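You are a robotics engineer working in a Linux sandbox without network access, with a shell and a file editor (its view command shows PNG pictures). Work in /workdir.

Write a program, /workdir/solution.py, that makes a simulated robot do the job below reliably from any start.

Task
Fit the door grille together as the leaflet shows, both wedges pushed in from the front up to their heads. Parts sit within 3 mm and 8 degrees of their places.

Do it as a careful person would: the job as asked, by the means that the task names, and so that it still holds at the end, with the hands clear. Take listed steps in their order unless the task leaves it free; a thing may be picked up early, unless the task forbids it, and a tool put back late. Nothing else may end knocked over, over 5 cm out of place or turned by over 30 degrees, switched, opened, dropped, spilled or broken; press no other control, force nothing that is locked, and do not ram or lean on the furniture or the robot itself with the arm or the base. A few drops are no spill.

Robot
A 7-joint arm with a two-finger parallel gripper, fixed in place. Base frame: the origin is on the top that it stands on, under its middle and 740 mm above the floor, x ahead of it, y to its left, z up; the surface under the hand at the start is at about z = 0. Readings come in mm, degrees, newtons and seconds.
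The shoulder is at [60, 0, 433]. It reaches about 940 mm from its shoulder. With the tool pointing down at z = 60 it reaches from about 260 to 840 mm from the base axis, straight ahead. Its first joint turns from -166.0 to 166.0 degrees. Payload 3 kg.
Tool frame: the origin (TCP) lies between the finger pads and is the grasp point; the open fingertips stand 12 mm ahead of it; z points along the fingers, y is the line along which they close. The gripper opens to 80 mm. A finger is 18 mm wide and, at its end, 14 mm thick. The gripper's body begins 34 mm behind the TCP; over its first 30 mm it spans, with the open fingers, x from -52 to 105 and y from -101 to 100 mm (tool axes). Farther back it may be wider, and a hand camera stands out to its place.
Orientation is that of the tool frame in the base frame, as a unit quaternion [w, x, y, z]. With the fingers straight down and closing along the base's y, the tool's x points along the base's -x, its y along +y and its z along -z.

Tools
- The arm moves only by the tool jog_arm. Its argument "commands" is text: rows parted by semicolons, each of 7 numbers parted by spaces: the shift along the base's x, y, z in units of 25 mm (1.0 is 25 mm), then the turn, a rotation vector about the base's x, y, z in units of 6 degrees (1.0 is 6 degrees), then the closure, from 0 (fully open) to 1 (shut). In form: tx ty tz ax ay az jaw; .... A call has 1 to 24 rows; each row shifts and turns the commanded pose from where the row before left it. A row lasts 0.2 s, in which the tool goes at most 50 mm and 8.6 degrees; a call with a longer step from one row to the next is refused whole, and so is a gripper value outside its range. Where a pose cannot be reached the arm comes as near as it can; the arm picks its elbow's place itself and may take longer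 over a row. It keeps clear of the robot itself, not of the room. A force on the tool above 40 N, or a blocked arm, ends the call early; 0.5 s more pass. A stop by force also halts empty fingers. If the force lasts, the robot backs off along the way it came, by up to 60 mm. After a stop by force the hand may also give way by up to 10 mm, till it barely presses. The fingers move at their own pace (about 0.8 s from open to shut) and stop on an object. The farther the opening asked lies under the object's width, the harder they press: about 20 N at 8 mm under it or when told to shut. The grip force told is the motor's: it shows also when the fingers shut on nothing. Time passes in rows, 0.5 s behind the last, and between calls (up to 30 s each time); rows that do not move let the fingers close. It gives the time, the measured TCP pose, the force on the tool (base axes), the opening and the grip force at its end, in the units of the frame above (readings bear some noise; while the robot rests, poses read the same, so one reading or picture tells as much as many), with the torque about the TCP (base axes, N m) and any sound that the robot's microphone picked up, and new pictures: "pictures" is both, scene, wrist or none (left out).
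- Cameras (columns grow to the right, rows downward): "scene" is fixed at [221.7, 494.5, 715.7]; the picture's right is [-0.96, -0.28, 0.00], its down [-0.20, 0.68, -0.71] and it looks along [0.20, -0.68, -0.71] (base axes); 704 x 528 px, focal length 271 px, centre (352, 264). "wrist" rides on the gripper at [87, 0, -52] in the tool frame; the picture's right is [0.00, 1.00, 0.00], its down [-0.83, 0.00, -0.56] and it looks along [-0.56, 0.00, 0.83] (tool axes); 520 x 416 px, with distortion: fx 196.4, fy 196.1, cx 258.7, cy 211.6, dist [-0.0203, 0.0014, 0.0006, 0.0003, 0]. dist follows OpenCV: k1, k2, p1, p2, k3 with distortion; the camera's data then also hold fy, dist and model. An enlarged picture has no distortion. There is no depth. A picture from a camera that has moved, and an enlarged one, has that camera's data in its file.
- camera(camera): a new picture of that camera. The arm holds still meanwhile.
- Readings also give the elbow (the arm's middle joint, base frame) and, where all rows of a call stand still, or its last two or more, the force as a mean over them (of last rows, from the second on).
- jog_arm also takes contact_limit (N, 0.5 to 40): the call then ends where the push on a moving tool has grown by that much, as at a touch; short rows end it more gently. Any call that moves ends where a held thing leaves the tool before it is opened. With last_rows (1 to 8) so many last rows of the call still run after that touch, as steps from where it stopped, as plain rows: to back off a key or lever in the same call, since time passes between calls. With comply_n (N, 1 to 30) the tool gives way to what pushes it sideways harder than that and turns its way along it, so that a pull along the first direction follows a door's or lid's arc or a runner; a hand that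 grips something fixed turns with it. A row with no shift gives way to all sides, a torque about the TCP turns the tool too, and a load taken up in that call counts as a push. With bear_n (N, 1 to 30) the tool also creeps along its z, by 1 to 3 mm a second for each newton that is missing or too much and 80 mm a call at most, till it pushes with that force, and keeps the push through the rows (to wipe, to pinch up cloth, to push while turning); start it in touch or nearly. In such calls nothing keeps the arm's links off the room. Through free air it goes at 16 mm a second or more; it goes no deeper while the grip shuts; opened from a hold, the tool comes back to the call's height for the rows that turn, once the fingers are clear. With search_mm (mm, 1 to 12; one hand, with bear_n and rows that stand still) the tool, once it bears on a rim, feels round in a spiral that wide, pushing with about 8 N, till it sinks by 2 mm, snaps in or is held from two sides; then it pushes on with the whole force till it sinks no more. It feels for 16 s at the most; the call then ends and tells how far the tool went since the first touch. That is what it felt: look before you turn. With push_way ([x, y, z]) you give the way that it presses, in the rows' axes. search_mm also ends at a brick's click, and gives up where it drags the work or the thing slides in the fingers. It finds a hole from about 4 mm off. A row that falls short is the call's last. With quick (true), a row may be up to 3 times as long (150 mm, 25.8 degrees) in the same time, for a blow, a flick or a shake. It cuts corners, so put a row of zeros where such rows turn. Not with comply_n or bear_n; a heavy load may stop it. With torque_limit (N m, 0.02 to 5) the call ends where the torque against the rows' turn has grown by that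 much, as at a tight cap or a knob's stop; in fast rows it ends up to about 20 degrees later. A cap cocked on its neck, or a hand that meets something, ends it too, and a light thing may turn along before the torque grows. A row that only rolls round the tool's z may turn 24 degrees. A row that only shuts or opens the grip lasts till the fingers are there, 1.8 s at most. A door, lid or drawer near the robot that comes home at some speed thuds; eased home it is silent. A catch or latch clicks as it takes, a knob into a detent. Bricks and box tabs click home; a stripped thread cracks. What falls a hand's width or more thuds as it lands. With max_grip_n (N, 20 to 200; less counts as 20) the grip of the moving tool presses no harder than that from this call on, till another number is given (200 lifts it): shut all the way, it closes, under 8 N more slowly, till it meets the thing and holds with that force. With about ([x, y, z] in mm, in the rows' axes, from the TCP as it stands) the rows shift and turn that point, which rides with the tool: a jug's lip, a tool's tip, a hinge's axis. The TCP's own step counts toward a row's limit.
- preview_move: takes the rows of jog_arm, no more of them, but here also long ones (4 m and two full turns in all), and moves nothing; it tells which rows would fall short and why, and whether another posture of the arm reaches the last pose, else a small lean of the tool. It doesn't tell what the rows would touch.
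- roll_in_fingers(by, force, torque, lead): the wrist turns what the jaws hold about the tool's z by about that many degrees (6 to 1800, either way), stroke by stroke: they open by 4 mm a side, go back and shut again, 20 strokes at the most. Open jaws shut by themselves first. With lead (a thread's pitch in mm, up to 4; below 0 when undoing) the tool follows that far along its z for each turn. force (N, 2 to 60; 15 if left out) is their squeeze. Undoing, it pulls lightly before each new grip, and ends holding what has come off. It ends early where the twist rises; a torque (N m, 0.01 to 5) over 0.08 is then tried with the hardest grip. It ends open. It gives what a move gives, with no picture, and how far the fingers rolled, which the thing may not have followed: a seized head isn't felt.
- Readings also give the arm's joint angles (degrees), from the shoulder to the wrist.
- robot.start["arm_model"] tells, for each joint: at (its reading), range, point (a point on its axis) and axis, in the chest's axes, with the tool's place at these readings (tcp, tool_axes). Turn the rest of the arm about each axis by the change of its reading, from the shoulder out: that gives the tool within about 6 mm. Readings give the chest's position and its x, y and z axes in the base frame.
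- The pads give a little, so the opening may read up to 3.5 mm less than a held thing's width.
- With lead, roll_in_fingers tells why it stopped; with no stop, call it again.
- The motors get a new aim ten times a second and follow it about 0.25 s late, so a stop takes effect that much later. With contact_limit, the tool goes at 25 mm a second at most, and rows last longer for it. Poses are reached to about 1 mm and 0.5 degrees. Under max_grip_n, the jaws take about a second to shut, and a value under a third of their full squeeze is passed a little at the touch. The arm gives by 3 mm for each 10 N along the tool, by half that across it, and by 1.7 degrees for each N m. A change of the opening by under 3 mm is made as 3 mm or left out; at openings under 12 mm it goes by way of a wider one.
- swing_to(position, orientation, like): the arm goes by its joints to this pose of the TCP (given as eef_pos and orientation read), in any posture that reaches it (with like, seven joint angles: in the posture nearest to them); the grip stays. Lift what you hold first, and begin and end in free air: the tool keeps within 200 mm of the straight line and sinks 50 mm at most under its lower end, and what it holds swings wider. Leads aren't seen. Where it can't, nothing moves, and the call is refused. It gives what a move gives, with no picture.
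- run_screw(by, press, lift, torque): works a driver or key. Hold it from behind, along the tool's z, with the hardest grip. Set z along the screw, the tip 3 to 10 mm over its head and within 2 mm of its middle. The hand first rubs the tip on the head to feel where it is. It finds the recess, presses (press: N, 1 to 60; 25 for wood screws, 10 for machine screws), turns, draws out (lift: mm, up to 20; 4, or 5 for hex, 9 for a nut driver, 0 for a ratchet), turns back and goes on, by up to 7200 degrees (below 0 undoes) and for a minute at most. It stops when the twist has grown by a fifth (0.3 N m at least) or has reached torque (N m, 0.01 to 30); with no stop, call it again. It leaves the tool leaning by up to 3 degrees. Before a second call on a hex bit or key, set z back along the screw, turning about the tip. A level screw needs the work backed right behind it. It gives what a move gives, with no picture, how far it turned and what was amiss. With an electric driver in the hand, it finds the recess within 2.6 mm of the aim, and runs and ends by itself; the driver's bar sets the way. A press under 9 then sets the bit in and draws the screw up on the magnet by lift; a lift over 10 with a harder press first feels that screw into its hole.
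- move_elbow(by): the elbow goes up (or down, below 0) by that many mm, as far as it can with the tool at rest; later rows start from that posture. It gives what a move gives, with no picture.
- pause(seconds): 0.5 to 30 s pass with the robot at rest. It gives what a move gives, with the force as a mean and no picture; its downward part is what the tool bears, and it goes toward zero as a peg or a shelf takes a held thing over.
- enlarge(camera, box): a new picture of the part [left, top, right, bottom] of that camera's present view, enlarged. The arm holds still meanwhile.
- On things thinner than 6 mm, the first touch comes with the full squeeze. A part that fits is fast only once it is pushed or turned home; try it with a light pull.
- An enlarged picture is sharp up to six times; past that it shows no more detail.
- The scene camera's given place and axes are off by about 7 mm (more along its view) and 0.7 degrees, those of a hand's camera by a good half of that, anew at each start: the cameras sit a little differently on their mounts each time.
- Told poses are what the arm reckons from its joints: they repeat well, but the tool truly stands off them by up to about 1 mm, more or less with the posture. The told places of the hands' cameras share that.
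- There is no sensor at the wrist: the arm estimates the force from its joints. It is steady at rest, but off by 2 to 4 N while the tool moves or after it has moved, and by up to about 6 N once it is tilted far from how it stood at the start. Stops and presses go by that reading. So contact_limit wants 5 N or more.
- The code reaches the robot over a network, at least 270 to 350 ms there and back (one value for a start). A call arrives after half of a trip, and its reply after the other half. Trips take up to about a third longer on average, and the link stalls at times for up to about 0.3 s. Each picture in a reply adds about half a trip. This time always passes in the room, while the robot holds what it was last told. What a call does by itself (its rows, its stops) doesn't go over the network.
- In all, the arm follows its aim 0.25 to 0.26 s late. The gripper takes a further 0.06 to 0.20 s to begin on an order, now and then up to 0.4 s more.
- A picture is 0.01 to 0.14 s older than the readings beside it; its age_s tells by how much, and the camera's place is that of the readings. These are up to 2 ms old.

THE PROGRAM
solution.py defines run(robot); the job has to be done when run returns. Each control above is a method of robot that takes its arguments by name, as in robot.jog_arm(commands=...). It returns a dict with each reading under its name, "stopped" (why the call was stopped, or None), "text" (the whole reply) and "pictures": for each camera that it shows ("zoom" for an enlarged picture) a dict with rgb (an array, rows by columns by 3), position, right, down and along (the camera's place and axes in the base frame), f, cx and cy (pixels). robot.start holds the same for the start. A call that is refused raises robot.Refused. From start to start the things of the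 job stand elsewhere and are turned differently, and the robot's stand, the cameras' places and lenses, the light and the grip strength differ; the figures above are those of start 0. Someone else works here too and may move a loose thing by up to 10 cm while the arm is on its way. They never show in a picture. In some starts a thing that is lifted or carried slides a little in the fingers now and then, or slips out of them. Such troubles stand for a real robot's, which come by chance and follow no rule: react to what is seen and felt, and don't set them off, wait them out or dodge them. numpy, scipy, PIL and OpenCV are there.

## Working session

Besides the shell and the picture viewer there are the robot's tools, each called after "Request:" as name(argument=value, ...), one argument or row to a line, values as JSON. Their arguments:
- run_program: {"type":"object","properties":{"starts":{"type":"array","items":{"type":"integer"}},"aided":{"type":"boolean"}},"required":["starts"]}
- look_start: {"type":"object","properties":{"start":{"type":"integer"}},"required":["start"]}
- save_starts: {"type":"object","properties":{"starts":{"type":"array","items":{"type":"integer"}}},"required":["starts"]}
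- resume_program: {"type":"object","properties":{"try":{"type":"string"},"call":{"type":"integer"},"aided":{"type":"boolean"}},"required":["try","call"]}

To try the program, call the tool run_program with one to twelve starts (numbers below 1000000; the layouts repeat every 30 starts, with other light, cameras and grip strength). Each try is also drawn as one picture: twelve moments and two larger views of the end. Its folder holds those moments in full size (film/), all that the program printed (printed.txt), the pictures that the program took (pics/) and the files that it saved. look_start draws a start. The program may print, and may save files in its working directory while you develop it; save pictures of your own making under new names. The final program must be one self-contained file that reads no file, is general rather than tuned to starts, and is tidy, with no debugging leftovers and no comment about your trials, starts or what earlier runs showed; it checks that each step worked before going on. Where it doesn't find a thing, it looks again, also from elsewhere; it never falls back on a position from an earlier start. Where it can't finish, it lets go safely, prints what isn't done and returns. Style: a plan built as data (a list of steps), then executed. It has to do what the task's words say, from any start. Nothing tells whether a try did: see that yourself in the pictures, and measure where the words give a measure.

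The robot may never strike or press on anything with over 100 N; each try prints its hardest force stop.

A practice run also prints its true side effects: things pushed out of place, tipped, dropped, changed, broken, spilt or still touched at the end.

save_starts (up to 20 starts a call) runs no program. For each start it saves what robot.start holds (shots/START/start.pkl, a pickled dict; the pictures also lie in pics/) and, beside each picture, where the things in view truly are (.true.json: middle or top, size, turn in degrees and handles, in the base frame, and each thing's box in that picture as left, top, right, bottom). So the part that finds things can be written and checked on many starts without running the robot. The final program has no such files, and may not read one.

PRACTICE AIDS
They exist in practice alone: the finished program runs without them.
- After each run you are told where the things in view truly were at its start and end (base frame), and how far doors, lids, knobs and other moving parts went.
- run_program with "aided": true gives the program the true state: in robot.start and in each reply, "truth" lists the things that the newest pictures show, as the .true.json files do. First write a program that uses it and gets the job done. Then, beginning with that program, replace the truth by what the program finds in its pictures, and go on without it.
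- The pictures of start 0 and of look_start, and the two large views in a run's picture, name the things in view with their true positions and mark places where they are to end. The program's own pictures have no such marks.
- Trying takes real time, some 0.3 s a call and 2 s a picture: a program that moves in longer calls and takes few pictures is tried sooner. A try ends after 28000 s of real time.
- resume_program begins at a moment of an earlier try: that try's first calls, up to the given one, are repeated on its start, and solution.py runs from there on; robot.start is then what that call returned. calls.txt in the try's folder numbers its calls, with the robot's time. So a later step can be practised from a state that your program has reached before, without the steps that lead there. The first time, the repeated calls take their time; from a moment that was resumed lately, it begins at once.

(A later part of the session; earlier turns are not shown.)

```bash
cd /workdir; cat src/g_kinds.py src/h_bench.py
```

```text
# ---------------------------------------------------------------------------
# The kinds of parts, how to hold them, and the plan
# ---------------------------------------------------------------------------

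@dataclass(eq=False)
class Grip:
    """The tool's pose in a part's frame. A makeshift grip serves only to set the part down elsewhere."""
    pose: np.ndarray
    width: float
    cost: float = 0.0
    spare: float = 14.0
    makeshift: bool = False

    @property
    def opening(self):
        return self.width + self.spare


def grips(pad, yaws, tilts, width, cost=0.0, axes=np.eye(4), **how):
    """Grips with the pads' middle at a point, closing level at these yaws, tilted about the closing line."""
    return [Grip(shift(*pad) @ axes @ turn(Z, yaw) @ turn(Y, tilt) @ DOWN @ shift(z=-3.5), width,
                 cost + abs(tilt) / 20, **how) for yaw in yaws for tilt in tilts]


def both_ways(*values):
    return [sign * value for value in values for sign in (1, -1)]


@dataclass(eq=False)
class Kind:
    """rests: the usual ways to be found; fallen: the ways to lie after a fall."""
    name: str
    shape: Shape
    rests: list
    fallen: list = ()
    grips: list = ()
    turns: tuple = (0,)         # turns about its own z that suit its seat
    entries: tuple = ()         # shifts off its seat at which it is checked on its way in
    push: float = 10.0          # newtons to press it home with
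    rise: float = 8.0           # how far it has to be lifted to come clear of what it rests on
    approach: float = 55.0      # how far the hand comes and goes along its fingers
    drop: float = 0.0           # how far it slides down to its seat by itself
    laid: Rest = None           # how it is set down on the table

    def backed(self, tool):
        return tool @ shift(z=-self.approach)


ROUND = range(0, 360, 15)


def picket_kind(name, shape, turns):
    holds = (grips((0, 0, 156.5), ROUND, [0, *both_ways(10, 20, 30)], 10, spare=16)
             + grips((0, 0, 114), ROUND, both_ways(45, 60, 75, 90), 10, 2))
    return Kind(name, shape, [Rest(shape, 0, height=8, lean=0.6)], [Rest(shape, 360, turn(Y, 90), lean=2)], holds,
                turns, [Z * 105, Z * 28], rise=38)


def breadth(length, width, degrees):
    """How wide a rectangle is when it is turned from lying along the pads."""
    return length * abs(math.sin(math.radians(degrees))) + width * abs(math.cos(math.radians(degrees)))


def rail_kind(name, shape, width, hover, drop):
    holds = (grips((0, 0, 7.5), (0, 180), [0], width, spare=12) + grips((0, 0, 9.8), (0, 180), [0], width, 1, spare=12)
             + grips((0, 0, 13), (0, 180), both_ways(10), width, 2, spare=12))
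    for roll, x, (y, spare) in product(both_ways(*range(12, 60, 6)), (0, 45, -45), ((0, 12), (2.5, 9), (-2.5, 9))):
        holds += grips(np.array([x, 0, RAIL / 2]) + apply(turn(X, roll), (0, y, 0.5)), (0, 180), [0],
                       breadth(RAIL, width, roll), 3 + abs(x) / 15 + abs(y), turn(X, roll), spare=spare, makeshift=True)
    rests = [Rest(shape, 180, height=12), Rest(shape, 360, turn(X, 40), lean=5)]
    return Kind(name, shape, rests, [Rest(shape, 180)], holds, (0, 180), [Z * (hover + 16), Z * hover], rise=15,
                drop=drop, laid=Rest(shape, 180))


def wedge_kind():
    holds = []
    for yaw, cost in ((90, 2), (270, 0)):
        holds += (grips((0, -17.5, 10.5), [yaw], [0], 12, cost)
                  + grips((0, -19.5, 14), [yaw], both_ways(15, 30, 45), 12, cost))
        for skew in range(-30, 31, 6):
            holds += grips((0, -15, 14.5), [yaw + skew], [0, *both_ways(30, 40, 45, 50)], breadth(20, 12, skew),
                           2 + abs(skew) / 10, spare=12, makeshift=True)
            for y in (8, 15):
                holds += grips((0, y, 13.6), [yaw + skew], both_ways(36, 42, 48), 14, 6 + abs(skew) / 10, makeshift=True)
        for skew in range(-15, 16, 5):
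            holds += grips((0, 0, 13.6), [yaw + 90 + skew], [0, *both_ways(30, 40, 48)], 50, 4 + abs(skew) / 4,
                           spare=12, makeshift=True)
    return Kind("brass wedge", WEDGE, [Rest(WEDGE, 360)],
                [Rest(WEDGE, 360, turn(Y, a), lean=2) for a in (90, -90, 180)], holds, (0,),
                [np.array([0, -42, 22]), np.array([0, -36, 1.5])], push=14, approach=30,
                laid=Rest(WEDGE, 360))


def finial_kind(name, shape):
    holds = (grips((0, 0, 10.5), ROUND, [0], 19) + grips((0, 0, 13.8), ROUND, both_ways(12, 22, 32, 45), 19)
             + grips((0, 0, 9.5), ROUND, both_ways(45, 60, 75, 90), 19, 1)
             + grips((0, 0, 34), ROUND, [0, *both_ways(*range(14, 68, 7))], 21.6, 4, makeshift=True))
    return Kind(name, shape, [Rest(shape, 0)], [Rest(shape, 360, turn(Y, 90), lean=3)], holds, ROUND,
                [Z * 40, Z * 21], laid=Rest(shape, 0))


TWISTED_PICKET = picket_kind("twisted picket", TWISTED, (0, 90, 180, 270))
BEADED_PICKET = picket_kind("beaded picket", BEADED, ROUND)
SLOTTED_RAIL = rail_kind("slotted rail", SLOTTED, 24, POST_TOP - LEDGE + 5, 35)
CAP_RAIL = rail_kind("cap rail", CAP, 28, POST_TOP - SHOULDER + 5, 0)
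BALL_FINIAL = finial_kind("ball finial", BALL)
BUD_FINIAL = finial_kind("bud finial", BUD)
COPPER_RING = Kind(
    "copper ring", RING, [Rest(RING, 180, height=7, lean=0.6)], [Rest(RING, 360, turn(X, 90), lean=1)],
    grips((0, 0, 43.5), (0, 180), [0, *both_ways(6)], 8.2, spare=16)
    + grips((0, 0, 46), (0, 180), both_ways(11, 16), 8.2, 1, spare=16),
    (0, 180), [Z * 84, Z * 13], rise=24)
BRASS_WEDGE = wedge_kind()
KINDS = {kind.name: kind for kind in (TWISTED_PICKET, BEADED_PICKET, SLOTTED_RAIL, CAP_RAIL, COPPER_RING, BRASS_WEDGE,
                                      BALL_FINIAL, BUD_FINIAL)}

GRILLE_FRAME = Kind("frame", FRAME, [Rest(FRAME, 180)])
LEAFLET_STAND = Kind("leaflet", LEAFLET, [Rest(LEAFLET, 360)])
HOLDERS = [Kind("picket rack", RACK, [Rest(RACK, 180)]), Kind("ring tray", TRAY, [Rest(TRAY, 180)]),
           Kind("rail rest", REST, [Rest(REST, 180)])]


@dataclass(eq=False)
class Step:
    """One part goes to a seat, given in the frame of the thing that takes it."""
    what: str
    kind: Kind
    onto: Kind
    seat: tuple


TOP = SHOULDER + RAIL
PLAN = [
    Step("left twisted picket", TWISTED_PICKET, GRILLE_FRAME, (-PITCH, 0, BAR - 22)),
    Step("right twisted picket", TWISTED_PICKET, GRILLE_FRAME, (PITCH, 0, BAR - 22)),
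    Step("beaded picket", BEADED_PICKET, GRILLE_FRAME, (0, 0, BAR - 22)),
    Step("slotted rail", SLOTTED_RAIL, GRILLE_FRAME, (0, 0, LEDGE)),
    *(Step(f"copper ring {k + 1}", COPPER_RING, SLOTTED_RAIL, ((k - 1.5) * PITCH, 0, 1)) for k in range(4)),
    Step("cap rail", CAP_RAIL, GRILLE_FRAME, (0, 0, SHOULDER)),
    Step("left wedge", BRASS_WEDGE, GRILLE_FRAME, (-POST, 1.35, TOP)),
    Step("right wedge", BRASS_WEDGE, GRILLE_FRAME, (POST, 1.35, TOP)),
    Step("left ball finial", BALL_FINIAL, GRILLE_FRAME, (-PITCH, 0, TOP)),
    Step("right ball finial", BALL_FINIAL, GRILLE_FRAME, (PITCH, 0, TOP)),
    Step("bud finial", BUD_FINIAL, GRILLE_FRAME, (0, 0, TOP)),
]


# ---------------------------------------------------------------------------
# The bench: what stands where, and how to get about between it all
# ---------------------------------------------------------------------------

SURE, LIKELY = 0.28, 0.18                   # verdicts on a find
REACH = 880
CLIMBS = 30                                 # how many steps the search for a way into free air may try


class Bench:
    def __init__(self, arm):
        self.arm = arm
        self.things = [Thing("stand", STAND, np.eye(4))]
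        self.loose = []                     # those of the things that are parts still to be fitted
        self.held = None                    # the part in the fingers, in the tool frame
        self.base = np.eye(4)               # the table under the frame, with -y to the front
        self.body = Thing("body", BODY, np.eye(4))
        self.planes = [(0, 0, 1, -280)]     # until the bench is known, the hand stays high
        self.cells = np.mgrid[-REACH:REACH + 1:10, -REACH:REACH + 1:10, 0:1].T[0].astype(float)
        self.votes = np.zeros(self.cells.shape[:2])     # pictures that show bare table in a cell, less those that don't
        self.bare = self.votes > 0

    def named(self, name):
        return [thing for thing in self.things if thing.name == name]

    def without(self, *left_out):
        return [thing for thing in self.things if thing not in left_out]

    def add_loose(self, part):
        self.things.append(part)
        self.loose.append(part)

    def forget(self, thing):
        self.things, self.loose = self.without(thing), [part for part in self.loose if part is not thing]

    def room(self, things=None):
        clouds = [thing.cloud for thing in (self.things if things is None else things)]
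        return Room(self.arm.chain, np.concatenate(clouds), self.planes)

    # -- getting about --

    def steps_from(self, pose):
        """Poses a short step away: first the usual ways up, then ways round an obstacle."""
        out = unit((pose[:3, 3] - self.arm.chain.points[0]) * (1, 1, 0))
        side, here = np.cross(Z, out), shift(*pose[:3, 3])
        yield from (shift(*45 * unit(way)) @ pose for way in (Z, -pose[:3, 2], Z + out, Z - out))
        yield from (shift(*30 * way) @ pose for way in both_ways(out, side))
        for axis in both_ways(out, side, Z):
            yield shift(z=25) @ here @ turn(axis, 10) @ inv(here) @ pose

    def climbs(self, room, wary, pose, joints=None):
        """Ways from a pose out into free air, each with the posture at its end."""
        arm = self.arm
        least = np.minimum(Room.LEAST, room.gaps(pose, arm.span, self.held) - 0.5)
        ways, seen = [(0.0, [pose], arm.chain.solve(pose, joints))], set()
        for _ in range(CLIMBS):
            if not ways:
                return
            _, way, joints = ways.pop()
            if joints is not None and wary.swing_is_free(joints, joints, arm.span, self.held):
                yield way, joints
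            for step in self.steps_from(way[-1]):
                key = tuple(np.round(twist(inv(pose) @ step) / (20, 20, 20, 8, 8, 8)))
                toll = math.inf if key in seen else room.toll([way[-1], step][joints is None:], arm.span, self.held,
                                                              least, joints)
                if toll < 10:
                    seen.add(key)
                    after = arm.chain.solve(step, joints)
                    tight = (30 - np.r_[wary.gaps(step, arm.span, self.held), wary.links_gap(after)]).clip(0).sum()
                    ways.append((toll / 4 + tight / 25 + abs(450 - step[2, 3]) / 40 + len(way) / 3
                                 + max(after[3] - 145, 0) / 15, [*way, step], after))
            ways.sort(key=lambda entry: -entry[0])

    def detour(self, first, last):
        """A posture half way between two others, with the tool high over the front of the frame; None if none."""
        pose = self.arm.chain.forward((first + last) / 2)[0]
        pose[:3, 3] = apply(self.base, (0, -60, 450))
        return self.arm.chain.solve(pose, (first + last) / 2)

    def route(self, goal):
        """A way up, the postures to swing through and a way down to a goal; None if there is none."""
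        arm, room = self.arm, self.room()
        if room.toll([goal], arm.span, self.held) == math.inf:
            return None
        if ((apart(arm.aim, goal) < (120, 20)).all()
                and room.toll([arm.aim, goal], arm.span, self.held, np.full(3, 8), arm.joints) < 3):
            return [goal], [], []
        wary, ups, downs = self.room([*self.things, self.body]), [], []
        for up, down in zip_longest(self.climbs(room, wary, arm.aim, arm.joints), self.climbs(room, wary, goal)):
            ups, downs = ups + [up] * bool(up), downs + [down] * bool(down)
            ends = [pair for pair in product(ups, downs) if pair[0] is up or pair[1] is down]
            routes = [(rise[1:], [first, last], sink[-2::-1]) for (rise, first), (sink, last) in ends]
            routes.sort(key=lambda route: len(route[0]) + len(route[2]))
            routes += [(rise, [first, via, last], sink) for rise, (first, last), sink in routes[-1:]
                       if len(ends) > 5 and (via := self.detour(first, last)) is not None]
            for route in routes:
                if all(wary.swing_is_free(*pair, arm.span, self.held) for pair in pairwise(route[1])):
                    return route
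        return None

    def glide(self, poses):
        """Goes straight from pose to pose, feeling its way where room is scarce; tells whether it got there."""
        arm, room = self.arm, self.room()
        gaps = [room.gaps(pose, arm.span, self.held).min()
                for a, b in pairwise([arm.aim, *poses]) for pose in between(a, b, 12)]
        return arm.line(*poses, **({"pace": 5, "contact_limit": 12} if min(gaps, default=40) < 6 else {}))

    def follow(self, route):
        up, postures, down = route
        if not (self.glide(up) and all(self.arm.swing(*pair) for pair in pairwise(postures)) and self.glide(down)):
            raise Setback("the arm was stopped on its way")

    def travel(self, goal):
        route = self.route(goal)
        if route is None:
            raise Setback("there is no free way")
        self.follow(route)

    # -- looking --

    def look_at(self, points, bearing=90.0, slant=25.0, distance=420.0):
        """A picture of some points, as nearly as can be along a bearing (90: from the front) and a slant."""
        arm, middle = self.arm, (points.min(0) + points.max(0)) / 2
        sight = apply(turn(Z, yaw_of(self.base) + bearing) @ turn(Y, -slant), -Z)
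        poses = [arm.facing(middle, distance + more, yaw_of(self.base) + yaw, tilt)
                 for yaw in range(0, 360, 45) for tilt in (-6, 9, 22, 34, 48, 62) for more in (0, 90)]
        room, costs = self.room([*self.things, self.body]), []
        for pose in poses:
            arm.lens.told = pose @ arm.camera
            blocked = arm.lens.hidden(points[::1 + len(points) // 40] + Z, self.named("stand") + self.named("leaflet"))
            costs.append(angle(arm.lens.told[:3, 2], sight) + 0.3 * angle(pose[:3, 2], -Z) + 60 * blocked.mean()
                         + np.linalg.norm(arm.lens.told[:3, 3] - middle) / 12)
        for k in np.argsort(costs)[:60]:
            route = self.route(poses[k]) if room.toll([poses[k]], arm.span, self.held) < 1 else None
            if route is not None:
                self.follow(route)
                return arm.view(points)
        return arm.view(points)

    def note_bare_table(self, view):
        """Keeps track of where the table top, all in one piece, is bare."""
        at = view.index(self.cells)
        self.votes += view.unexplained(self.things)[at] * np.sign(view.paints[TABLE][at] - 0.4)
        bare = (self.votes > 0) & (np.linalg.norm(self.cells, axis=2) < REACH)
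        for plane in self.planes[1:]:
            bare &= self.cells @ plane[:3] + plane[3] > 0
        pieces = ndimage.label(ndimage.binary_opening(bare, iterations=1))[0]
        near = pieces[np.linalg.norm(self.cells - self.base[:3, 3], axis=2) < 250]
        self.bare = np.isin(pieces, near[near > 0])

    def places(self, centre, radius, step):
        """Points of the table top around a centre, as far as its extent is known."""
        places = grid(centre * (1, 1, 0), radius, step)
        if self.bare.any():
            for side in ConvexHull(self.cells[self.bare, :2]).equations:
                places = places[places[:, :2] @ side[:2] + side[2] < 10]
        return places

    def spots(self, part, rest):
        """Places on free table for a resting part, well apart from each other and each with a cost, best first."""
        covered = cKDTree(np.r_[self.cells[~self.bare, :2], self.room(self.without(part)).cloud[:, :2]])
        places = self.places(self.base[:3, 3], 500, 20)
        places = places[np.abs(np.linalg.norm(places, axis=1) - 520) < 200]
        footprint, spots = apply(rest.pose, part.shape.cloud[::5]), []
        for yaw in range(0, 360, 15):
            turned = turn(Z, yaw_of(self.base) + yaw)
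            clear = covered.query((places[:, None] + apply(turned, footprint))[..., :2])[0].min(1, initial=60)
            costs = np.where(clear > 10, (60 - clear) / 15 + np.linalg.norm(places - part.middle, axis=1) / 400, np.inf)
            while costs.min() < np.inf:
                place = places[costs.argmin()]
                spots.append((costs.min(), shift(*place) @ turned))
                costs[np.linalg.norm(places - place, axis=1) < 65] = np.inf
        return sorted(spots, key=lambda spot: spot[0])

    def sightings(self, kind, rests, views, centre, radius, count):
        """Things of a kind that these pictures may show, each with its score."""
        rough = []
        for rest in rests:
            places = self.places(centre, radius, rest.step)
            for k, (paint, place) in enumerate(proposals(views, self.things, rest, places, yaw_of(self.base))):
                if k >= (2 * count + 3 if sum(entry[0] > SURE for entry in rough) >= count else 24):
                    break
                thing = rest.thing(kind.name, place)
                showing = [view for view in views if support(view, thing, self.things)[2] > 0.3]
                if showing and not any(overlaps(thing, other) for other in self.things):
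                    weight = min(paint, 1) ** 0.5
                    rough.append((weight * settle(thing, showing, self.things, 1.6 * rest.step), weight, thing, showing))
        rough.sort(key=lambda entry: -entry[0])
        return [(weight * settle(thing, showing, self.things, 1.5, HOPS), thing)
                for score, weight, thing, showing in rough[:count + 2] if score > 0.05]

    def find(self, wanted, views, centre, radius, least, fallen=False):
        """Adds to the things the best sightings of the kinds listed, one for each entry; returns them."""
        sightings = [(score, kind, thing) for kind in dict.fromkeys(wanted) for score, thing in self.sightings(
            kind, [*kind.rests, *(kind.fallen if fallen else ())], views, centre, radius, wanted.count(kind))]
        wanted, found = list(wanted), []
        for score, kind, thing in sorted(sightings, key=lambda sighting: -sighting[0]):
            if score > least and kind in wanted and not any(
                    overlaps(thing, other) or overlaps(other, thing) for other in self.things):
                wanted.remove(kind)
                self.things.append(thing)
                found.append(thing)
        return found

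    def missing(self, wanted):
        """Those of the kinds listed for which no loose part is known."""
        return list((Counter(wanted) - Counter(KINDS[part.name] for part in self.loose)).elements())

    def find_parts(self, wanted, views, centre, radius, fallen):
        """Finds missing parts, the long ones before those that could be taken for a piece of them."""
        doubtful = []
        for long, least in product((True, False), (SURE, (SURE + LIKELY) / 2, LIKELY)):
            kinds = [kind for kind in self.missing(wanted) if (np.ptp(kind.shape.bounds, axis=0).max() > 100) == long]
            found = self.find(kinds, views, centre, radius, least, fallen)
            self.loose += found
            doubtful += found if least < SURE else []
        return doubtful

    def confirm(self, part, views):
        """Fits a loose part to new pictures, or forgets it if it isn't there."""
        trial = replace(part)
        if settle(trial, views, self.without(part), 4, HOPS) < LIKELY:
            self.forget(part)
            return False
        part.pose = trial.pose
        return True

    def search(self, wanted, patches, bearing, views, fallen=True):
        """Adds pictures of some patches of the table to the views, and finds missing parts on those patches."""
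        for patch in patches:
            views.append(self.look_at(patch, bearing, 28))
            self.note_bare_table(views[-1])
        corners = np.concatenate(patches)
        centre = corners.mean(0)
        for part in self.find_parts(wanted, views, centre, np.linalg.norm(corners - centre, axis=1).max(), fallen):
            views.append(self.look_at(part.corners, bearing + 45, 40, 280))
            self.confirm(part, views[-1:])

    def restock(self, wanted, near):
        """Looks from ever new sides for missing parts: around a point first, then all over the table."""
        views, around = [], [apply(shift(*near[:2]) @ turn(Z, yaw_of(self.base)), rect(330, 330, 0))]
        for patches, bearing in [*product([around], (90, 0, 180, 270)), *product([self.patches()], (45, 135, 270))]:
            if self.missing(wanted):
                self.search(wanted, patches, bearing, views)

    # -- getting to know the bench --

    def find_frame(self):
        arm = self.arm
        shoulder = arm.chain.points[0] * (1, 1, 0)
        above = shift(*shoulder) @ turn(Z, yaw_of(np.c_[arm.pose[:3, 3] - shoulder])) @ shift(380, 0, 520)
        for yaw, tilt in ((0, 15), (50, 5), (-50, 5), (0, -15)):
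            self.travel(above @ turn(Z, yaw) @ turn(Y, tilt) @ DOWN)
            picture = arm.view()
            for colour in commonest_colours(picture, grid(arm.pose[:3, 3] * (0.7, 0.7, 0), 350, 12)):
                arm.mount.table_colour = colour
                for frame in self.find([GRILLE_FRAME], [copy(picture)], np.zeros(3), REACH - 150, 0.22):
                    beside = [np.linspace((-170, y, 0), (170, y, 0), 40) for y in both_ways(46, 56)]
                    arm.mount.table_colour = commonest_colours(picture, apply(frame.pose, np.concatenate(beside)))[0]
                    return frame, picture
        raise Setback("the frame of the grille is not to be seen")

    def calibrate(self, frame, views, pad_views):
        """Measures the frame and the wrist camera's mount together, from pictures of several sides.

        The finger tips then tell where the camera sits, and the frame how it is turned."""
        mount, rough, trials = self.arm.mount, frame.pose, []
        for x, y in product((0, 9, -9), repeat=2):
            frame.pose, mount.pose = shift(*rough[:2, 3]) @ turn(Z, yaw_of(rough)) @ shift(x, y), np.eye(4)
            frame.slack, mount.slack = (10, 10, 0, 0, 0, 3), (0.5, 0.5, 0.5, 0.05, 0.05, 0.05)
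            fit([frame], views, mounts=[mount], reaches=np.repeat((14, 12, 10, 8, 6, 4), 2), spacing=8)
            frame.slack, mount.slack = (10, 10, 0, 0, 0, 3), (4, 4, 4, 0.5, 0.5, 0.5)
            fit([frame], views, mounts=[mount], reaches=(4, 3, 2, 2, 1.5, 1, 1, 0.7, 0.7))
            trials.append((min(support(view, frame, [])[0] for view in views), frame.pose, mount.pose))
        score, frame.pose, mount.pose = max(trials, key=lambda trial: trial[0])
        if score < 0.3:
            self.forget(frame)
            raise Setback("the frame could not be measured")
        mount.pivot, mount.slack = inv(self.arm.camera @ mount.pose), (1, 1, 1, 0, 0, 0)
        fit([Thing("pads", PADS, np.eye(4))], pad_views, mounts=[mount], reaches=(2.5, 2, 1.5, 1, 0.7, 0.5, 0.5))
        mount.slack = (0, 0, 0, 0.3, 0.3, 0.3)
        fit([frame], views, mounts=[mount], reaches=(3, 2, 1.5, 1.5, 1, 1, 1))
        self.base = frame.pose

    def find_front(self, frame):
        """Finds the leaflet, which stands behind the grille, and turns the frame's axes to suit."""
        views = []
        for bearing in (0, 180, 90, 270):
            views.append(self.look_at(grid(self.base[:3, 3], 480, 60), bearing, 10, 520))
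            for leaflet in self.find([LEAFLET_STAND], views, self.base[:3, 3], 450, 0.22):
                if (leaflet.middle - frame.middle) @ self.base[:3, 1] < 0:
                    frame.pose, self.base = frame.pose @ turn(Z, 180), self.base @ turn(Z, 180)
                views.append(self.look_at(grid(leaflet.middle, 380, 60), 90, 30, 480))
                self.forget(leaflet)
                if not self.find([LEAFLET_STAND], views, leaflet.middle, 250, 0.22):
                    self.things.append(leaflet)
                back = self.base[:3, 1]
                self.planes = [(0, 0, 1, 0), np.r_[-back, (self.things[-1].corners @ back).max() + 20]]
                return views
        raise Setback("the leaflet is not to be seen")

    def patches(self):
        """Squares that cover the table within reach, in rows along the grille."""
        local = apply(inv(self.base), self.cells[self.bare])
        square = np.floor(local[:, :2] / 280 + (0.5, 0.9)).astype(int)
        keys, counts = np.unique(square, axis=0, return_counts=True)
        keys = sorted(keys[counts > 90], key=lambda key: (key[1], key[0] * (-1) ** abs(key[1])))
        return [apply(self.base @ shift(*(key - (0, 0.4)) * 280), rect(330, 330, 0)) for key in keys]

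    def explore(self, wanted):
        frame, overview = self.find_frame()
        self.base = frame.pose
        views, pad_views = [], []
        for bearing, slant in ((0, 30), (90, 20), (180, 25), (270, 25)):
            views.append(self.look_at(frame.corners, bearing, slant, 340))
            pad_views += self.arm.pad_views()
        self.calibrate(frame, views, pad_views)
        for view in (overview, *self.find_front(frame)):
            self.note_bare_table(view)
        self.search(wanted, self.patches(), 90, views, False)
        self.find(HOLDERS, views, self.base[:3, 3], 600, 0.08)
```

```bash
cd /workdir; cat src/i_choose.py src/j_job.py; cat exp5.py
```

```text
# ---------------------------------------------------------------------------
# Choosing a part, a grip and a place to set something down
# ---------------------------------------------------------------------------

@dataclass(eq=False)
class Move:
    """A part, the grip to take it with, and the pose to bring it to: its seat, or else one at a place on the table."""
    cost: float
    part: Thing
    grip: Grip
    goal: np.ndarray = None
    place: np.ndarray = None


def cheapest(moves):
    return min(filter(None, moves), key=lambda move: move.cost, default=None)


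class Chooser:
    """Rates ways of taking and leaving a part among some things. Barred tool poses are left out."""

    def __init__(self, bench, things, part, barred=()):
        self.arm, self.things = bench.arm, [thing for thing in things if thing is not part]
        self.room = bench.room(self.things)
        self.part, self.kind, self.barred, self.known = part, KINDS[part.name], barred, {}

    def toll(self, way, opening, watched):
        """The toll on a way of the hand. It grips at the second pose and looks from the third at a pose watched."""
        key = (np.round(way, 2) + 0.0).tobytes(), opening
            barred = any((apart(way[1], other) < (8, 12)).all() for other in self.barred)
            self.known[key] = math.inf if barred else self.room.toll(way, opening)
            if self.known[key] < math.inf:
                self.arm.lens.told = way[2] @ self.arm.camera
                skin = self.kind.shape.skin[::1 + len(self.kind.shape.skin) // 60, 0]
                self.known[key] += 8 * self.arm.lens.hidden(apply(watched, skin), self.things).mean()

    def at_rest(self, pose, grip):
        """The toll on taking the part from a pose on the bench, or on leaving it there."""
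        tool = pose @ grip.pose
        return self.toll([shift(z=self.kind.rise) @ tool, tool, self.kind.backed(tool)], grip.opening, pose)

    def at_seat(self, seat, grip):
        poses = [seat @ shift(*offset) for offset in (Z * self.kind.drop, *self.kind.entries[::-1])]
        way = [pose @ grip.pose for pose in poses]
        return self.toll([self.kind.backed(way[0]), *way], grip.opening, poses[1])

    def can_take(self):
        return any(self.at_rest(self.part.pose, grip) < math.inf for grip in self.kind.grips)

    def to_seat(self, pose, seat):
        """The best move from a pose to a seat; None if there is none."""
        best = Move(math.inf, self.part, None)
        goals = sorted((apart(pose, seat @ turn(Z, yaw))[1] / 120, yaw) for yaw in self.kind.turns)
        for grip in sorted(self.kind.grips, key=lambda grip: grip.cost):
            if grip.cost < best.cost and not grip.makeshift:
                taken = grip.cost + self.at_rest(pose, grip)
                for cost, yaw in goals:
                    goal = seat @ turn(Z, yaw)
                    if taken + cost < best.cost and (total := taken + cost + self.at_seat(goal, grip)) < best.cost:
                        best = Move(total, self.part, grip, goal)
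        return best if best.grip else None

    def to_spot(self, spots, onward):
        """A good move to one of some (cost, place) spots, where onward tells what it costs to go on from a pose.

        A part that only leans is set down leaning, to settle by itself."""
        attitude = turn(Z, -yaw_of(self.part.pose)) @ turn(twist(self.part.pose)[3:])
        rest = Rest(self.kind.shape, 0, attitude) if attitude[2, 2] > 0.5 else self.kind.laid
        takes = [Move(grip.cost + self.at_rest(self.part.pose, grip), self.part, grip) for grip in self.kind.grips]
        moves = []
        for take in sorted(takes, key=lambda take: take.cost)[:3]:
            if take.cost < math.inf:
                options = (replace(take, cost=take.cost + cost + toll + onward(place @ self.kind.laid.pose),
                                   goal=place @ rest.pose, place=place)
                           for cost, place in spots if (toll := self.at_rest(place @ rest.pose, take.grip)) < math.inf)
                moves += islice((move for move in options if move.cost < math.inf), 8)
        return cheapest(moves)


# ---------------------------------------------------------------------------
# The job
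# ---------------------------------------------------------------------------

TRIES = 6                                   # setbacks that a step may have
MOVES = 12                                  # moves that a step may take
NUDGES = (0, 0, 1.5, -1.5, 3, -3, 4.5, -4.5)    # aims tried in turn, in the direction that the camera judges worst
SEATED = (3.0, 5.0)                         # millimetres and degrees within which a part counts as in its seat
AS_TAKEN = (0.2, 0.1, 0.02, 0.1, 0.15, 0.1)     # slack of a part in the fingers: along the pads, across them and up
SLIDING = (0.7, 0.1, 0.7, 0.1, 1, 0.1)
HOPS_IN_HAND = [shift(*way) for way in both_ways(3 * X, 3 * Z, 8 * Z)] + [turn(Y, a) for a in both_ways(8)]
SIDES = ((90, 55), (60, 45), (120, 45), (270, 35))  # bearings and slants from which the grille is looked over


def details(thing):
    """Groups of points that are worth a picture each: the whole of a short part, the ends of a long one."""
    size = np.ptp(thing.shape.bounds, axis=0)
    cube = np.array(list(product((-1, 1), repeat=3)))
    if size.max() < 100:
        return [apply(thing.pose, thing.shape.middle + cube * (size / 2 + 14))]
    end = (size == size.max()) * (size / 2 - 12)
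    return [apply(thing.pose, thing.shape.middle + sign * end + cube * 30) for sign in (1, -1)]


class Job:
    def __init__(self, robot):
        self.arm = Arm(robot)
        self.bench = Bench(self.arm)
        self.fitted = {}                    # the part that each step has put in its seat
        self.barred = []                    # tool poses that the robot would not go to
        self.move = None                    # the move under way

    def to_do(self):
        return [step for step in PLAN if step not in self.fitted]

    def seat(self, step, things):
        """A step's seat among some things."""
        return next(thing for thing in things if thing.name == step.onto.name).pose @ shift(*step.seat)

    def foresee(self, step):
        """The things that stay where they are, as they will stand when it is a step's turn."""
        things = self.bench.without(*self.bench.loose)
        for earlier in self.to_do()[:self.to_do().index(step)]:
            things.append(Thing(earlier.kind.name, earlier.kind.shape, self.seat(earlier, things)))
        return things

    # -- choosing --

    def chooser(self, part, things=None):
        return Chooser(self.bench, self.bench.things if things is None else things, part, self.barred)

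    def last_step(self, part):
        return [step for step in self.to_do() if step.kind.name == part.name][-1]

    def aside(self, part):
        """A move that sets a part down where it can be taken when its turn comes; None if there is none."""
        step = self.last_step(part)
        if step.kind.laid is None:
            return None
        things = self.foresee(step)
        later, seat = self.chooser(part, [*things, *self.bench.loose]), self.seat(step, things)
        return self.chooser(part).to_spot(self.bench.spots(part, step.kind.laid),
                                          lambda pose: move.cost if (move := later.to_seat(pose, seat)) else math.inf)

    def make_room(self, part):
        """A move that sets aside a neighbour which keeps the hand off a part; None if there is none."""
        if self.chooser(part).can_take():
            return None
        near = [other for other in self.bench.loose if other is not part and KINDS[other.name].laid
                and np.linalg.norm(other.cloud - part.middle, axis=1).min() < 160]
        near.sort(key=lambda other: np.linalg.norm(other.middle - part.middle))
        for group in (*([other] for other in near), near):
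            if self.chooser(part, self.bench.without(*group)).can_take():
                if move := next(filter(None, map(self.aside, group)), None):
                    return move
        return None

    def choose(self, step):
        """The next move for a step: one that makes way, or else the one to its seat."""
        for part in self.bench.loose:
            later = self.last_step(part)
            if later.kind is not step.kind and not self.chooser(part, self.foresee(later)).can_take():
                if move := self.aside(part) or self.make_room(part):
                    return move
        parts, seat = [part for part in self.bench.loose if part.name == step.kind.name], self.seat(step, self.bench.things)
        if move := (cheapest(self.chooser(part).to_seat(part.pose, seat) for part in parts)
                    or cheapest(map(self.aside, parts)) or cheapest(map(self.make_room, parts))):
            return move
        raise Setback("there is no way to take it" if parts else "it is not to be found")

    # -- taking and leaving --

    @property
    def kind(self):
        return KINDS[self.move.part.name]

    @property
    def carried(self):
        """The part in the fingers, in the base frame."""
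        return replace(self.bench.held, pose=self.arm.pose @ self.bench.held.pose)

    def pictures(self, thing):
        return [self.arm.view(points) for points in details(thing)]

    def grasp(self, part):
        """Comes in along the fingers and closes them on a part."""
        arm, grip = self.arm, self.move.grip
        tool = part.pose @ grip.pose
        if not arm.line(self.kind.backed(tool @ arm.lag), tool @ arm.lag, pace=5, contact_limit=10):
            self.barred.append(tool)
            arm.line(self.kind.backed(tool), pace=10)
            raise Setback("the fingers met something")
        arm.jaws(0)
        if not (EMPTY if grip.makeshift else grip.width - 4) < arm.width < grip.width + 2.5:
            self.let_go()
            raise Setback("the fingers did not close on it")
        level = shift(*tool[:3, 3]) @ turn(Z, yaw_of(tool @ turn(Z, 90)) - 90)
        self.bench.forget(part)
        self.bench.held = Thing(part.name, part.shape, inv(grip.pose), AS_TAKEN, inv(part.pose) @ level)

    def take(self, move):
        arm, bench, part, self.move = self.arm, self.bench, move.part, move
        arm.jaws(min(arm.opening, move.grip.opening))
        bench.travel(self.kind.backed(part.pose @ move.grip.pose))
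        arm.jaws(move.grip.opening)
        expected = part.pose
        if not bench.confirm(part, self.pictures(part)) or (apart(part.pose, expected) > (5, 10)).any():
            raise Setback("it is no longer where it was")
        tool = part.pose @ move.grip.pose
        lifted = shift(z=self.kind.rise) @ tool
        if not arm.reaches(self.kind.backed(tool), tool, lifted):
            self.barred.append(tool)
            raise Setback("the arm does not reach it that way")
        self.grasp(part)
        if not arm.line(lifted, pace=5, contact_limit=20):
            raise Setback("it did not come up")

    def let_go(self):
        """Opens the fingers and draws them back."""
        self.arm.jaws(self.move.grip.opening)
        self.bench.held = None
        self.arm.line(self.kind.backed(self.arm.aim), pace=10)

    def sight(self, base=None):
        """Measures how the part sits in the fingers and, in the same pictures, the thing that takes it."""
        if self.arm.width < EMPTY:
            raise Setback("it has left the fingers")
        views, bases = self.pictures(self.carried), [base] if base else []
        part, slid = self.carried, replace(self.carried, slack=SLIDING)
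        others = [thing for thing in self.bench.things if base is None or thing.name != base.name]
        if verdict(part, views, [*others, *bases]) is None:
            fit(bases, views, [*others, part], reaches=(2, 1.5, 1, 0.7, 0.5, 0.5))
            return
        fit([part, *bases], views, others)
        score = verdict(part, views, [*others, *bases]) or 0.0
        slid_score = settle(slid, views, [*others, *bases], 3, HOPS_IN_HAND)
        if max(score, slid_score) < LIKELY:
            raise Setback("it does not sit in the fingers as it should")
        if slid_score > 1.15 * score + 0.03:
            part = slid
        self.bench.held.pose = inv(self.arm.pose) @ part.pose

    def set_down(self, goal, part):
        """Brings the part in the fingers to a pose on the bench, from which it settles as the part given."""
        arm, bench, above = self.arm, self.bench, shift(z=self.kind.rise)
        bench.travel(above @ goal @ inv(bench.held.pose))
        if not self.move.grip.makeshift:
            self.sight()
        tool = goal @ inv(bench.held.pose) @ arm.lag
        arm.line(above @ tool, shift(z=-2) @ tool, pace=2, contact_limit=8)
        self.let_go()
        bench.add_loose(part)
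        if not bench.confirm(part, self.pictures(part)):
            raise Setback("it did not stay where it was set down")

    def press_home(self, step, base, in_base):
        """Takes the part in the fingers down its way in, with new aims until it has reached its seat."""
        arm, kind, lag = self.arm, step.kind, np.eye(4)

        def tool_at(offset):
            return base.pose @ in_base @ shift(*offset) @ inv(self.bench.held.pose) @ lag

        def check_at(offset):
            nonlocal lag
            if not arm.line(tool_at(offset), pace=5, contact_limit=10):
                raise Setback("it met something on its way in")
            self.sight(base)
            lag = arm.lag

        for offset in kind.entries[:-1]:
            check_at(offset)
            arm.line(tool_at(offset))
        end = Z * kind.drop if kind.drop else -4 * unit(kind.entries[-1])
        for nudge in NUDGES:
            check_at(kind.entries[-1])
            aside = nudge * self.bench.held.pivot[:3, 0]
            arm.line(tool_at(kind.entries[-1] + aside), tool_at(end + aside), pace=2, contact_limit=kind.push)
            if arm.width < EMPTY:
                raise Setback("it has left the fingers")
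            reached = twist(inv(base.pose @ in_base @ shift(z=kind.drop)) @ self.carried.pose)
            if abs(reached[:3] @ unit(kind.entries[-1])) < SEATED[0]:
                return
        raise Setback("it did not go into its seat")

    def insert(self, step):
        bench, goal = self.bench, self.move.goal
        base = replace(bench.named(step.onto.name)[0], slack=(1.5, 1.5, 0.03, 0.02, 0.02, 0.3), pivot=np.eye(4))
        in_base = inv(base.pose) @ goal
        bench.travel(goal @ shift(*step.kind.entries[0]) @ inv(bench.held.pose))
        self.press_home(step, base, in_base)
        self.let_go()
        self.fitted[step] = Thing(step.kind.name, step.kind.shape, goal)
        bench.things.append(self.fitted[step])
        correction = base.pose @ in_base @ inv(goal)
        for thing in (*bench.named(GRILLE_FRAME.name), *self.fitted.values()):
            thing.pose = correction @ thing.pose

    # -- checking --

    def look_over(self, step, views):
        """How far out of its seat these pictures show a fitted part; None if they don't show it."""
        part, out = self.fitted[step], unit(step.kind.entries[-1])
        slack = (*(0.2 + 2 * np.abs(out)), 0.05, 0.05, 0.05)
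        trials = [replace(part, pose=part.pose @ shift(*k * out), slack=slack) for k in (0, 5, 10, 16, 24)]
        scores = [settle(trial, views, self.bench.without(part), 2) for trial in trials]
        best = np.argmax(np.multiply(scores, (1.3, 1, 1, 1, 1)))
        return twist(inv(part.pose) @ trials[best].pose)[:3] @ out if scores[best] > SURE else None

    def inspect(self, step):
        """Makes sure that a part stays in its seat, looking from other sides where there is doubt."""
        part, out = self.fitted[step], None
        for side in (None, *SIDES):
            views = [self.bench.look_at(part.corners, *side, 280)] if side else self.pictures(part)
            before, out = out, self.look_over(step, views)
            if out is not None and out < SEATED[0]:
                return
            if out is not None and before is not None:
                break
        raise Setback("it is not in its seat")

    # -- the steps --

    def recover(self, step):
        """After a setback: frees the hand, and finds what is missing."""
        arm, bench = self.arm, self.bench
        arm.wait()
        near = arm.pose[:3, 3]
        if bench.held and arm.width < EMPTY:
            bench.held = None
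        if bench.held:
            self.set_down(self.move.part.pose, self.move.part)
        bench.restock([later.kind for later in self.to_do()], near)

    def complete(self, step):
        setbacks, trouble = 0, None
        for _ in range(MOVES + TRIES):
            try:
                if trouble:
                    self.recover(step)
                    trouble = None
                move = self.choose(step)
                self.take(move)
                if move.place is None:
                    self.insert(step)
                    self.inspect(step)
                    return
                self.set_down(move.goal, self.kind.laid.thing(self.kind.name, move.place))
            except Setback as setback:
                print(f"{step.what}: {setback}")
                setbacks, trouble = setbacks + 1, setback
                if step in self.fitted:
                    return
                if setbacks > TRIES:
                    break
        raise Setback(f"the {step.what} could not be fitted")

    def run(self):
        self.bench.explore([step.kind for step in PLAN])
        self.bench.restock([step.kind for step in self.to_do()], self.bench.base[:3, 3])
        for step in self.to_do():
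            self.complete(step)


def run(robot):
    Job(robot).run()


# ---- dev wrapper ----
import pickle,time,os,traceback
np.set_printoptions(precision=1,suppress=True,linewidth=200)
LOG=[]; SHOTS=[]; TRUTH=[]; print0=print
def print(*a): note('!!',*a)
def flat(t):
    if isinstance(t,dict): return [t] if 'name' in t else [x for v in t.values() for x in flat(v)]
    return [x for v in t for x in flat(v)] if isinstance(t,(list,tuple)) else []
class Counting:
    def __init__(s,r,n=0): s.r=r; s.start=r.start; s.Refused=r.Refused; s.n=n; s.t=0; s.last=None
    def __getattr__(s,k):
        def call(**kw):
            s.n+=1
            try: rep=getattr(s.r,k)(**kw)
            except s.Refused as e: note('REFUSED',k,str(e)[:150]); raise
            s.t=rep.get('time_s',s.t); s.last=rep
            if rep.get('truth'): TRUTH[:]=flat(rep['truth'])
            if rep.get('stopped'): note('  stop:',str(rep['stopped'])[11:60],np.array(rep['ft_force']))
            if k=='preview_move' and 'fall short' in rep['text']: note('  preview:',rep['text'][:160])
            return rep
        return call
def note(*a): LOG.append(f'{R.n} {R.t:.0f}s '+' '.join('['+' '.join(('%.1f'%v).replace('-0.0','0').replace('0.0','0') if abs(v)<10 else '%.0f'%v for v in x)+']' if isinstance(x,np.ndarray) else str(x) for x in a)); open('log.txt','a').write(LOG[-1]+'\n')
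def draw(view,things,tag):
    im=np.clip(255*(view.rgb[:,:,::-1]/255.*1.2)**0.8,0,255).astype('u1').copy()
    for t,col in zip(things,((0,255,0),(255,0,255),(0,255,255))):
        P,D,r=view.contour(t,[o for o in things if o is not t],4)
        for p in view.project(apply(t.pose,P))[0]: im[int(round(p[1])),int(round(p[0]))]=col
    cv2.putText(im,tag,(5,18),0,0.55,(0,255,255),1); cv2.imwrite(f'o{R.n:03d}_{len(SHOTS):03d}.jpg',im); SHOTS.append(1)
SHAPES={k.name:k.shape for k in (*KINDS.values(),GRILLE_FRAME,LEAFLET_STAND,*HOLDERS)}; SHAPES['stand']=STAND
def save(J,name):
    b,a=J.bench,J.arm
    pickle.dump(dict(start=J.start0,n=R.n,things=[(t.name,t.pose,t.slack,t.pivot) for t in b.things],loose=[b.things.index(t) for t in b.loose],
        fitted={PLAN.index(s):b.things.index(t) for s,t in J.fitted.items()},base=b.base,planes=b.planes,bare=b.bare,mount=a.mount.pose,colour=a.mount.table_colour,
        cam=a.camera_readings,aim=a.aim,pose=a.pose,joints=a.joints,opening=a.opening,width=a.width,barred=J.barred),open(name,'wb'))
def restore(J,W):
    b,a=J.bench,J.arm; b.things=[Thing(n,SHAPES[n],p,s,v) for n,p,s,v in W['things']]; b.loose=[b.things[i] for i in W['loose']]
    J.fitted={PLAN[k]:b.things[i] for k,i in W['fitted'].items()}; b.base,b.planes,b.bare=W['base'],W['planes'],W['bare']; b.cells[:,2]=b.base[2,3]
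    a.mount.pose,a.mount.table_colour,a.camera_readings,a.aim,a.pose,a.joints,a.opening,a.width,J.barred=(W[k] for k in 'mount colour cam aim pose joints opening width barred'.split())
def instrument(J):
    b,a=J.bench,J.arm; V=[]
    def wrap(o,name,f):
        g=getattr(o,name); setattr(o,name,lambda *x,**k:f(g,*x,**k))
    def view(g,*x):
        V.append(g(*x)); VIEWS.append((R.n,a.pose,a.width,a.joints)); return V[-1]
    def confirm(g,part,views):
        p=part.pose; r=g(part,views); note(' confirm',part.name,r,'%.2f'%(verdict(part,views,b.without(part)) or 0),twist(inv(p)@part.pose),*tru(part))
        for v in views: draw(v,[part],'confirm')
        return r
    def take(g,m):
        note('TAKE',m.part.name,m.part.middle.round(),'cost %.1f tilt %.0f'%(m.cost,angle((m.part.pose@m.grip.pose)[:3,2],-Z)),'makeshift'*m.grip.makeshift,*(('to',m.place[:2,3]) if m.place is not None else ())); g(m); note(' width',a.width)
    def tru(p):
        c=[t for t in TRUTH if t['name']==p.name]
        if not c: return ()
        t=min(c,key=lambda t:np.linalg.norm(t['centre']-p.middle)); return ('TRUE',t['centre']-p.middle,'tilt %d/%d'%(t['tilt'],angle(p.pose[:3,2],Z)))
    def settle_(t,*x,**k):
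        r=settle0(t,*x,**k); LAST[:]=[t,r]; return r
    settle0=settle; LAST=[None,0]; globals()['settle']=settle_
    def sight(g,base=None):
        n=len(V); h=b.held; before=h.pose; LAST[0]=None
        try: return g(base)
        finally:
            part=replace(h,pose=a.pose@h.pose); G=b.named(base.name)[0].pose if base else None
            free=twist(inv(a.pose@before@h.pivot)@LAST[0].pose@h.pivot)[[0,2,4]] if LAST[0] else '-'
            note(' sight %.2f'%(verdict(part,V[n:],b.things) or 0),'free %.2f'%LAST[1],free,'hand',twist(inv(h.pivot)@J.move.grip.pose@h.pose@h.pivot)[[0,1,2,4]],*(('base',twist(inv(G)@base.pose)[[0,1,5]]) if base else ()),*tru(part))
            for v in V[n:]: draw(v,[part]+([base] if base else []),'sight')
    def press(g,step,base,in_base):
        try: g(step,base,in_base)
        finally:
            if b.held: note(' pressed',twist(inv(base.pose@in_base)@J.carried.pose),'F',a.force)
    def look_over(g,step,views):
        r=g(step,views); p=J.fitted[step]; note(' look_over',r and round(r,1),'%.2f'%(verdict(p,views,b.without(p)) or 0),*tru(p))
        for v in views: draw(v,[p],'over')
        return r
    wrap(J,'press_home',press); wrap(J,'look_over',look_over)
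    def complete(g,step):
        save(J,f'state{PLAN.index(step):02d}.pkl'); note('STEP',step.what); return g(step)
    def find(g,wanted,*x,**k):
        r=g(wanted,*x,**k)
        if wanted and J.move: note(' find',[w.name[:6] for w in wanted],[(t.name[:6],t.middle.round()) for t in r])
        return r
    wrap(a,'view',view); wrap(b,'confirm',confirm); wrap(J,'take',take); wrap(J,'sight',sight); wrap(J,'complete',complete); wrap(b,'find',find)
def run(robot):
    global R,VIEWS; VIEWS=[]
    W=pickle.loads(RESUME) if RESUME else None
    R=Counting(robot,W['n'] if W else 0)
    if W: R.start=W['start']
    J=Job(R); J.start0={k:v for k,v in R.start.items() if k!='truth'}
    if W: restore(J,W); J.bench.explore=lambda *a:None
    instrument(J)
    try: J.run()
    except Exception as e: note('EXC',repr(e)); print0(LOG[-1]); open('log.txt','a').write(traceback.format_exc())
    save(J,'state_end.pkl'); pickle.dump(VIEWS,open('views.pkl','wb'))
    print0(sum('!!' in l for l in LOG),'setbacks',len(J.fitted),'fitted; t',R.t,'cpu',round(time.process_time()))
```

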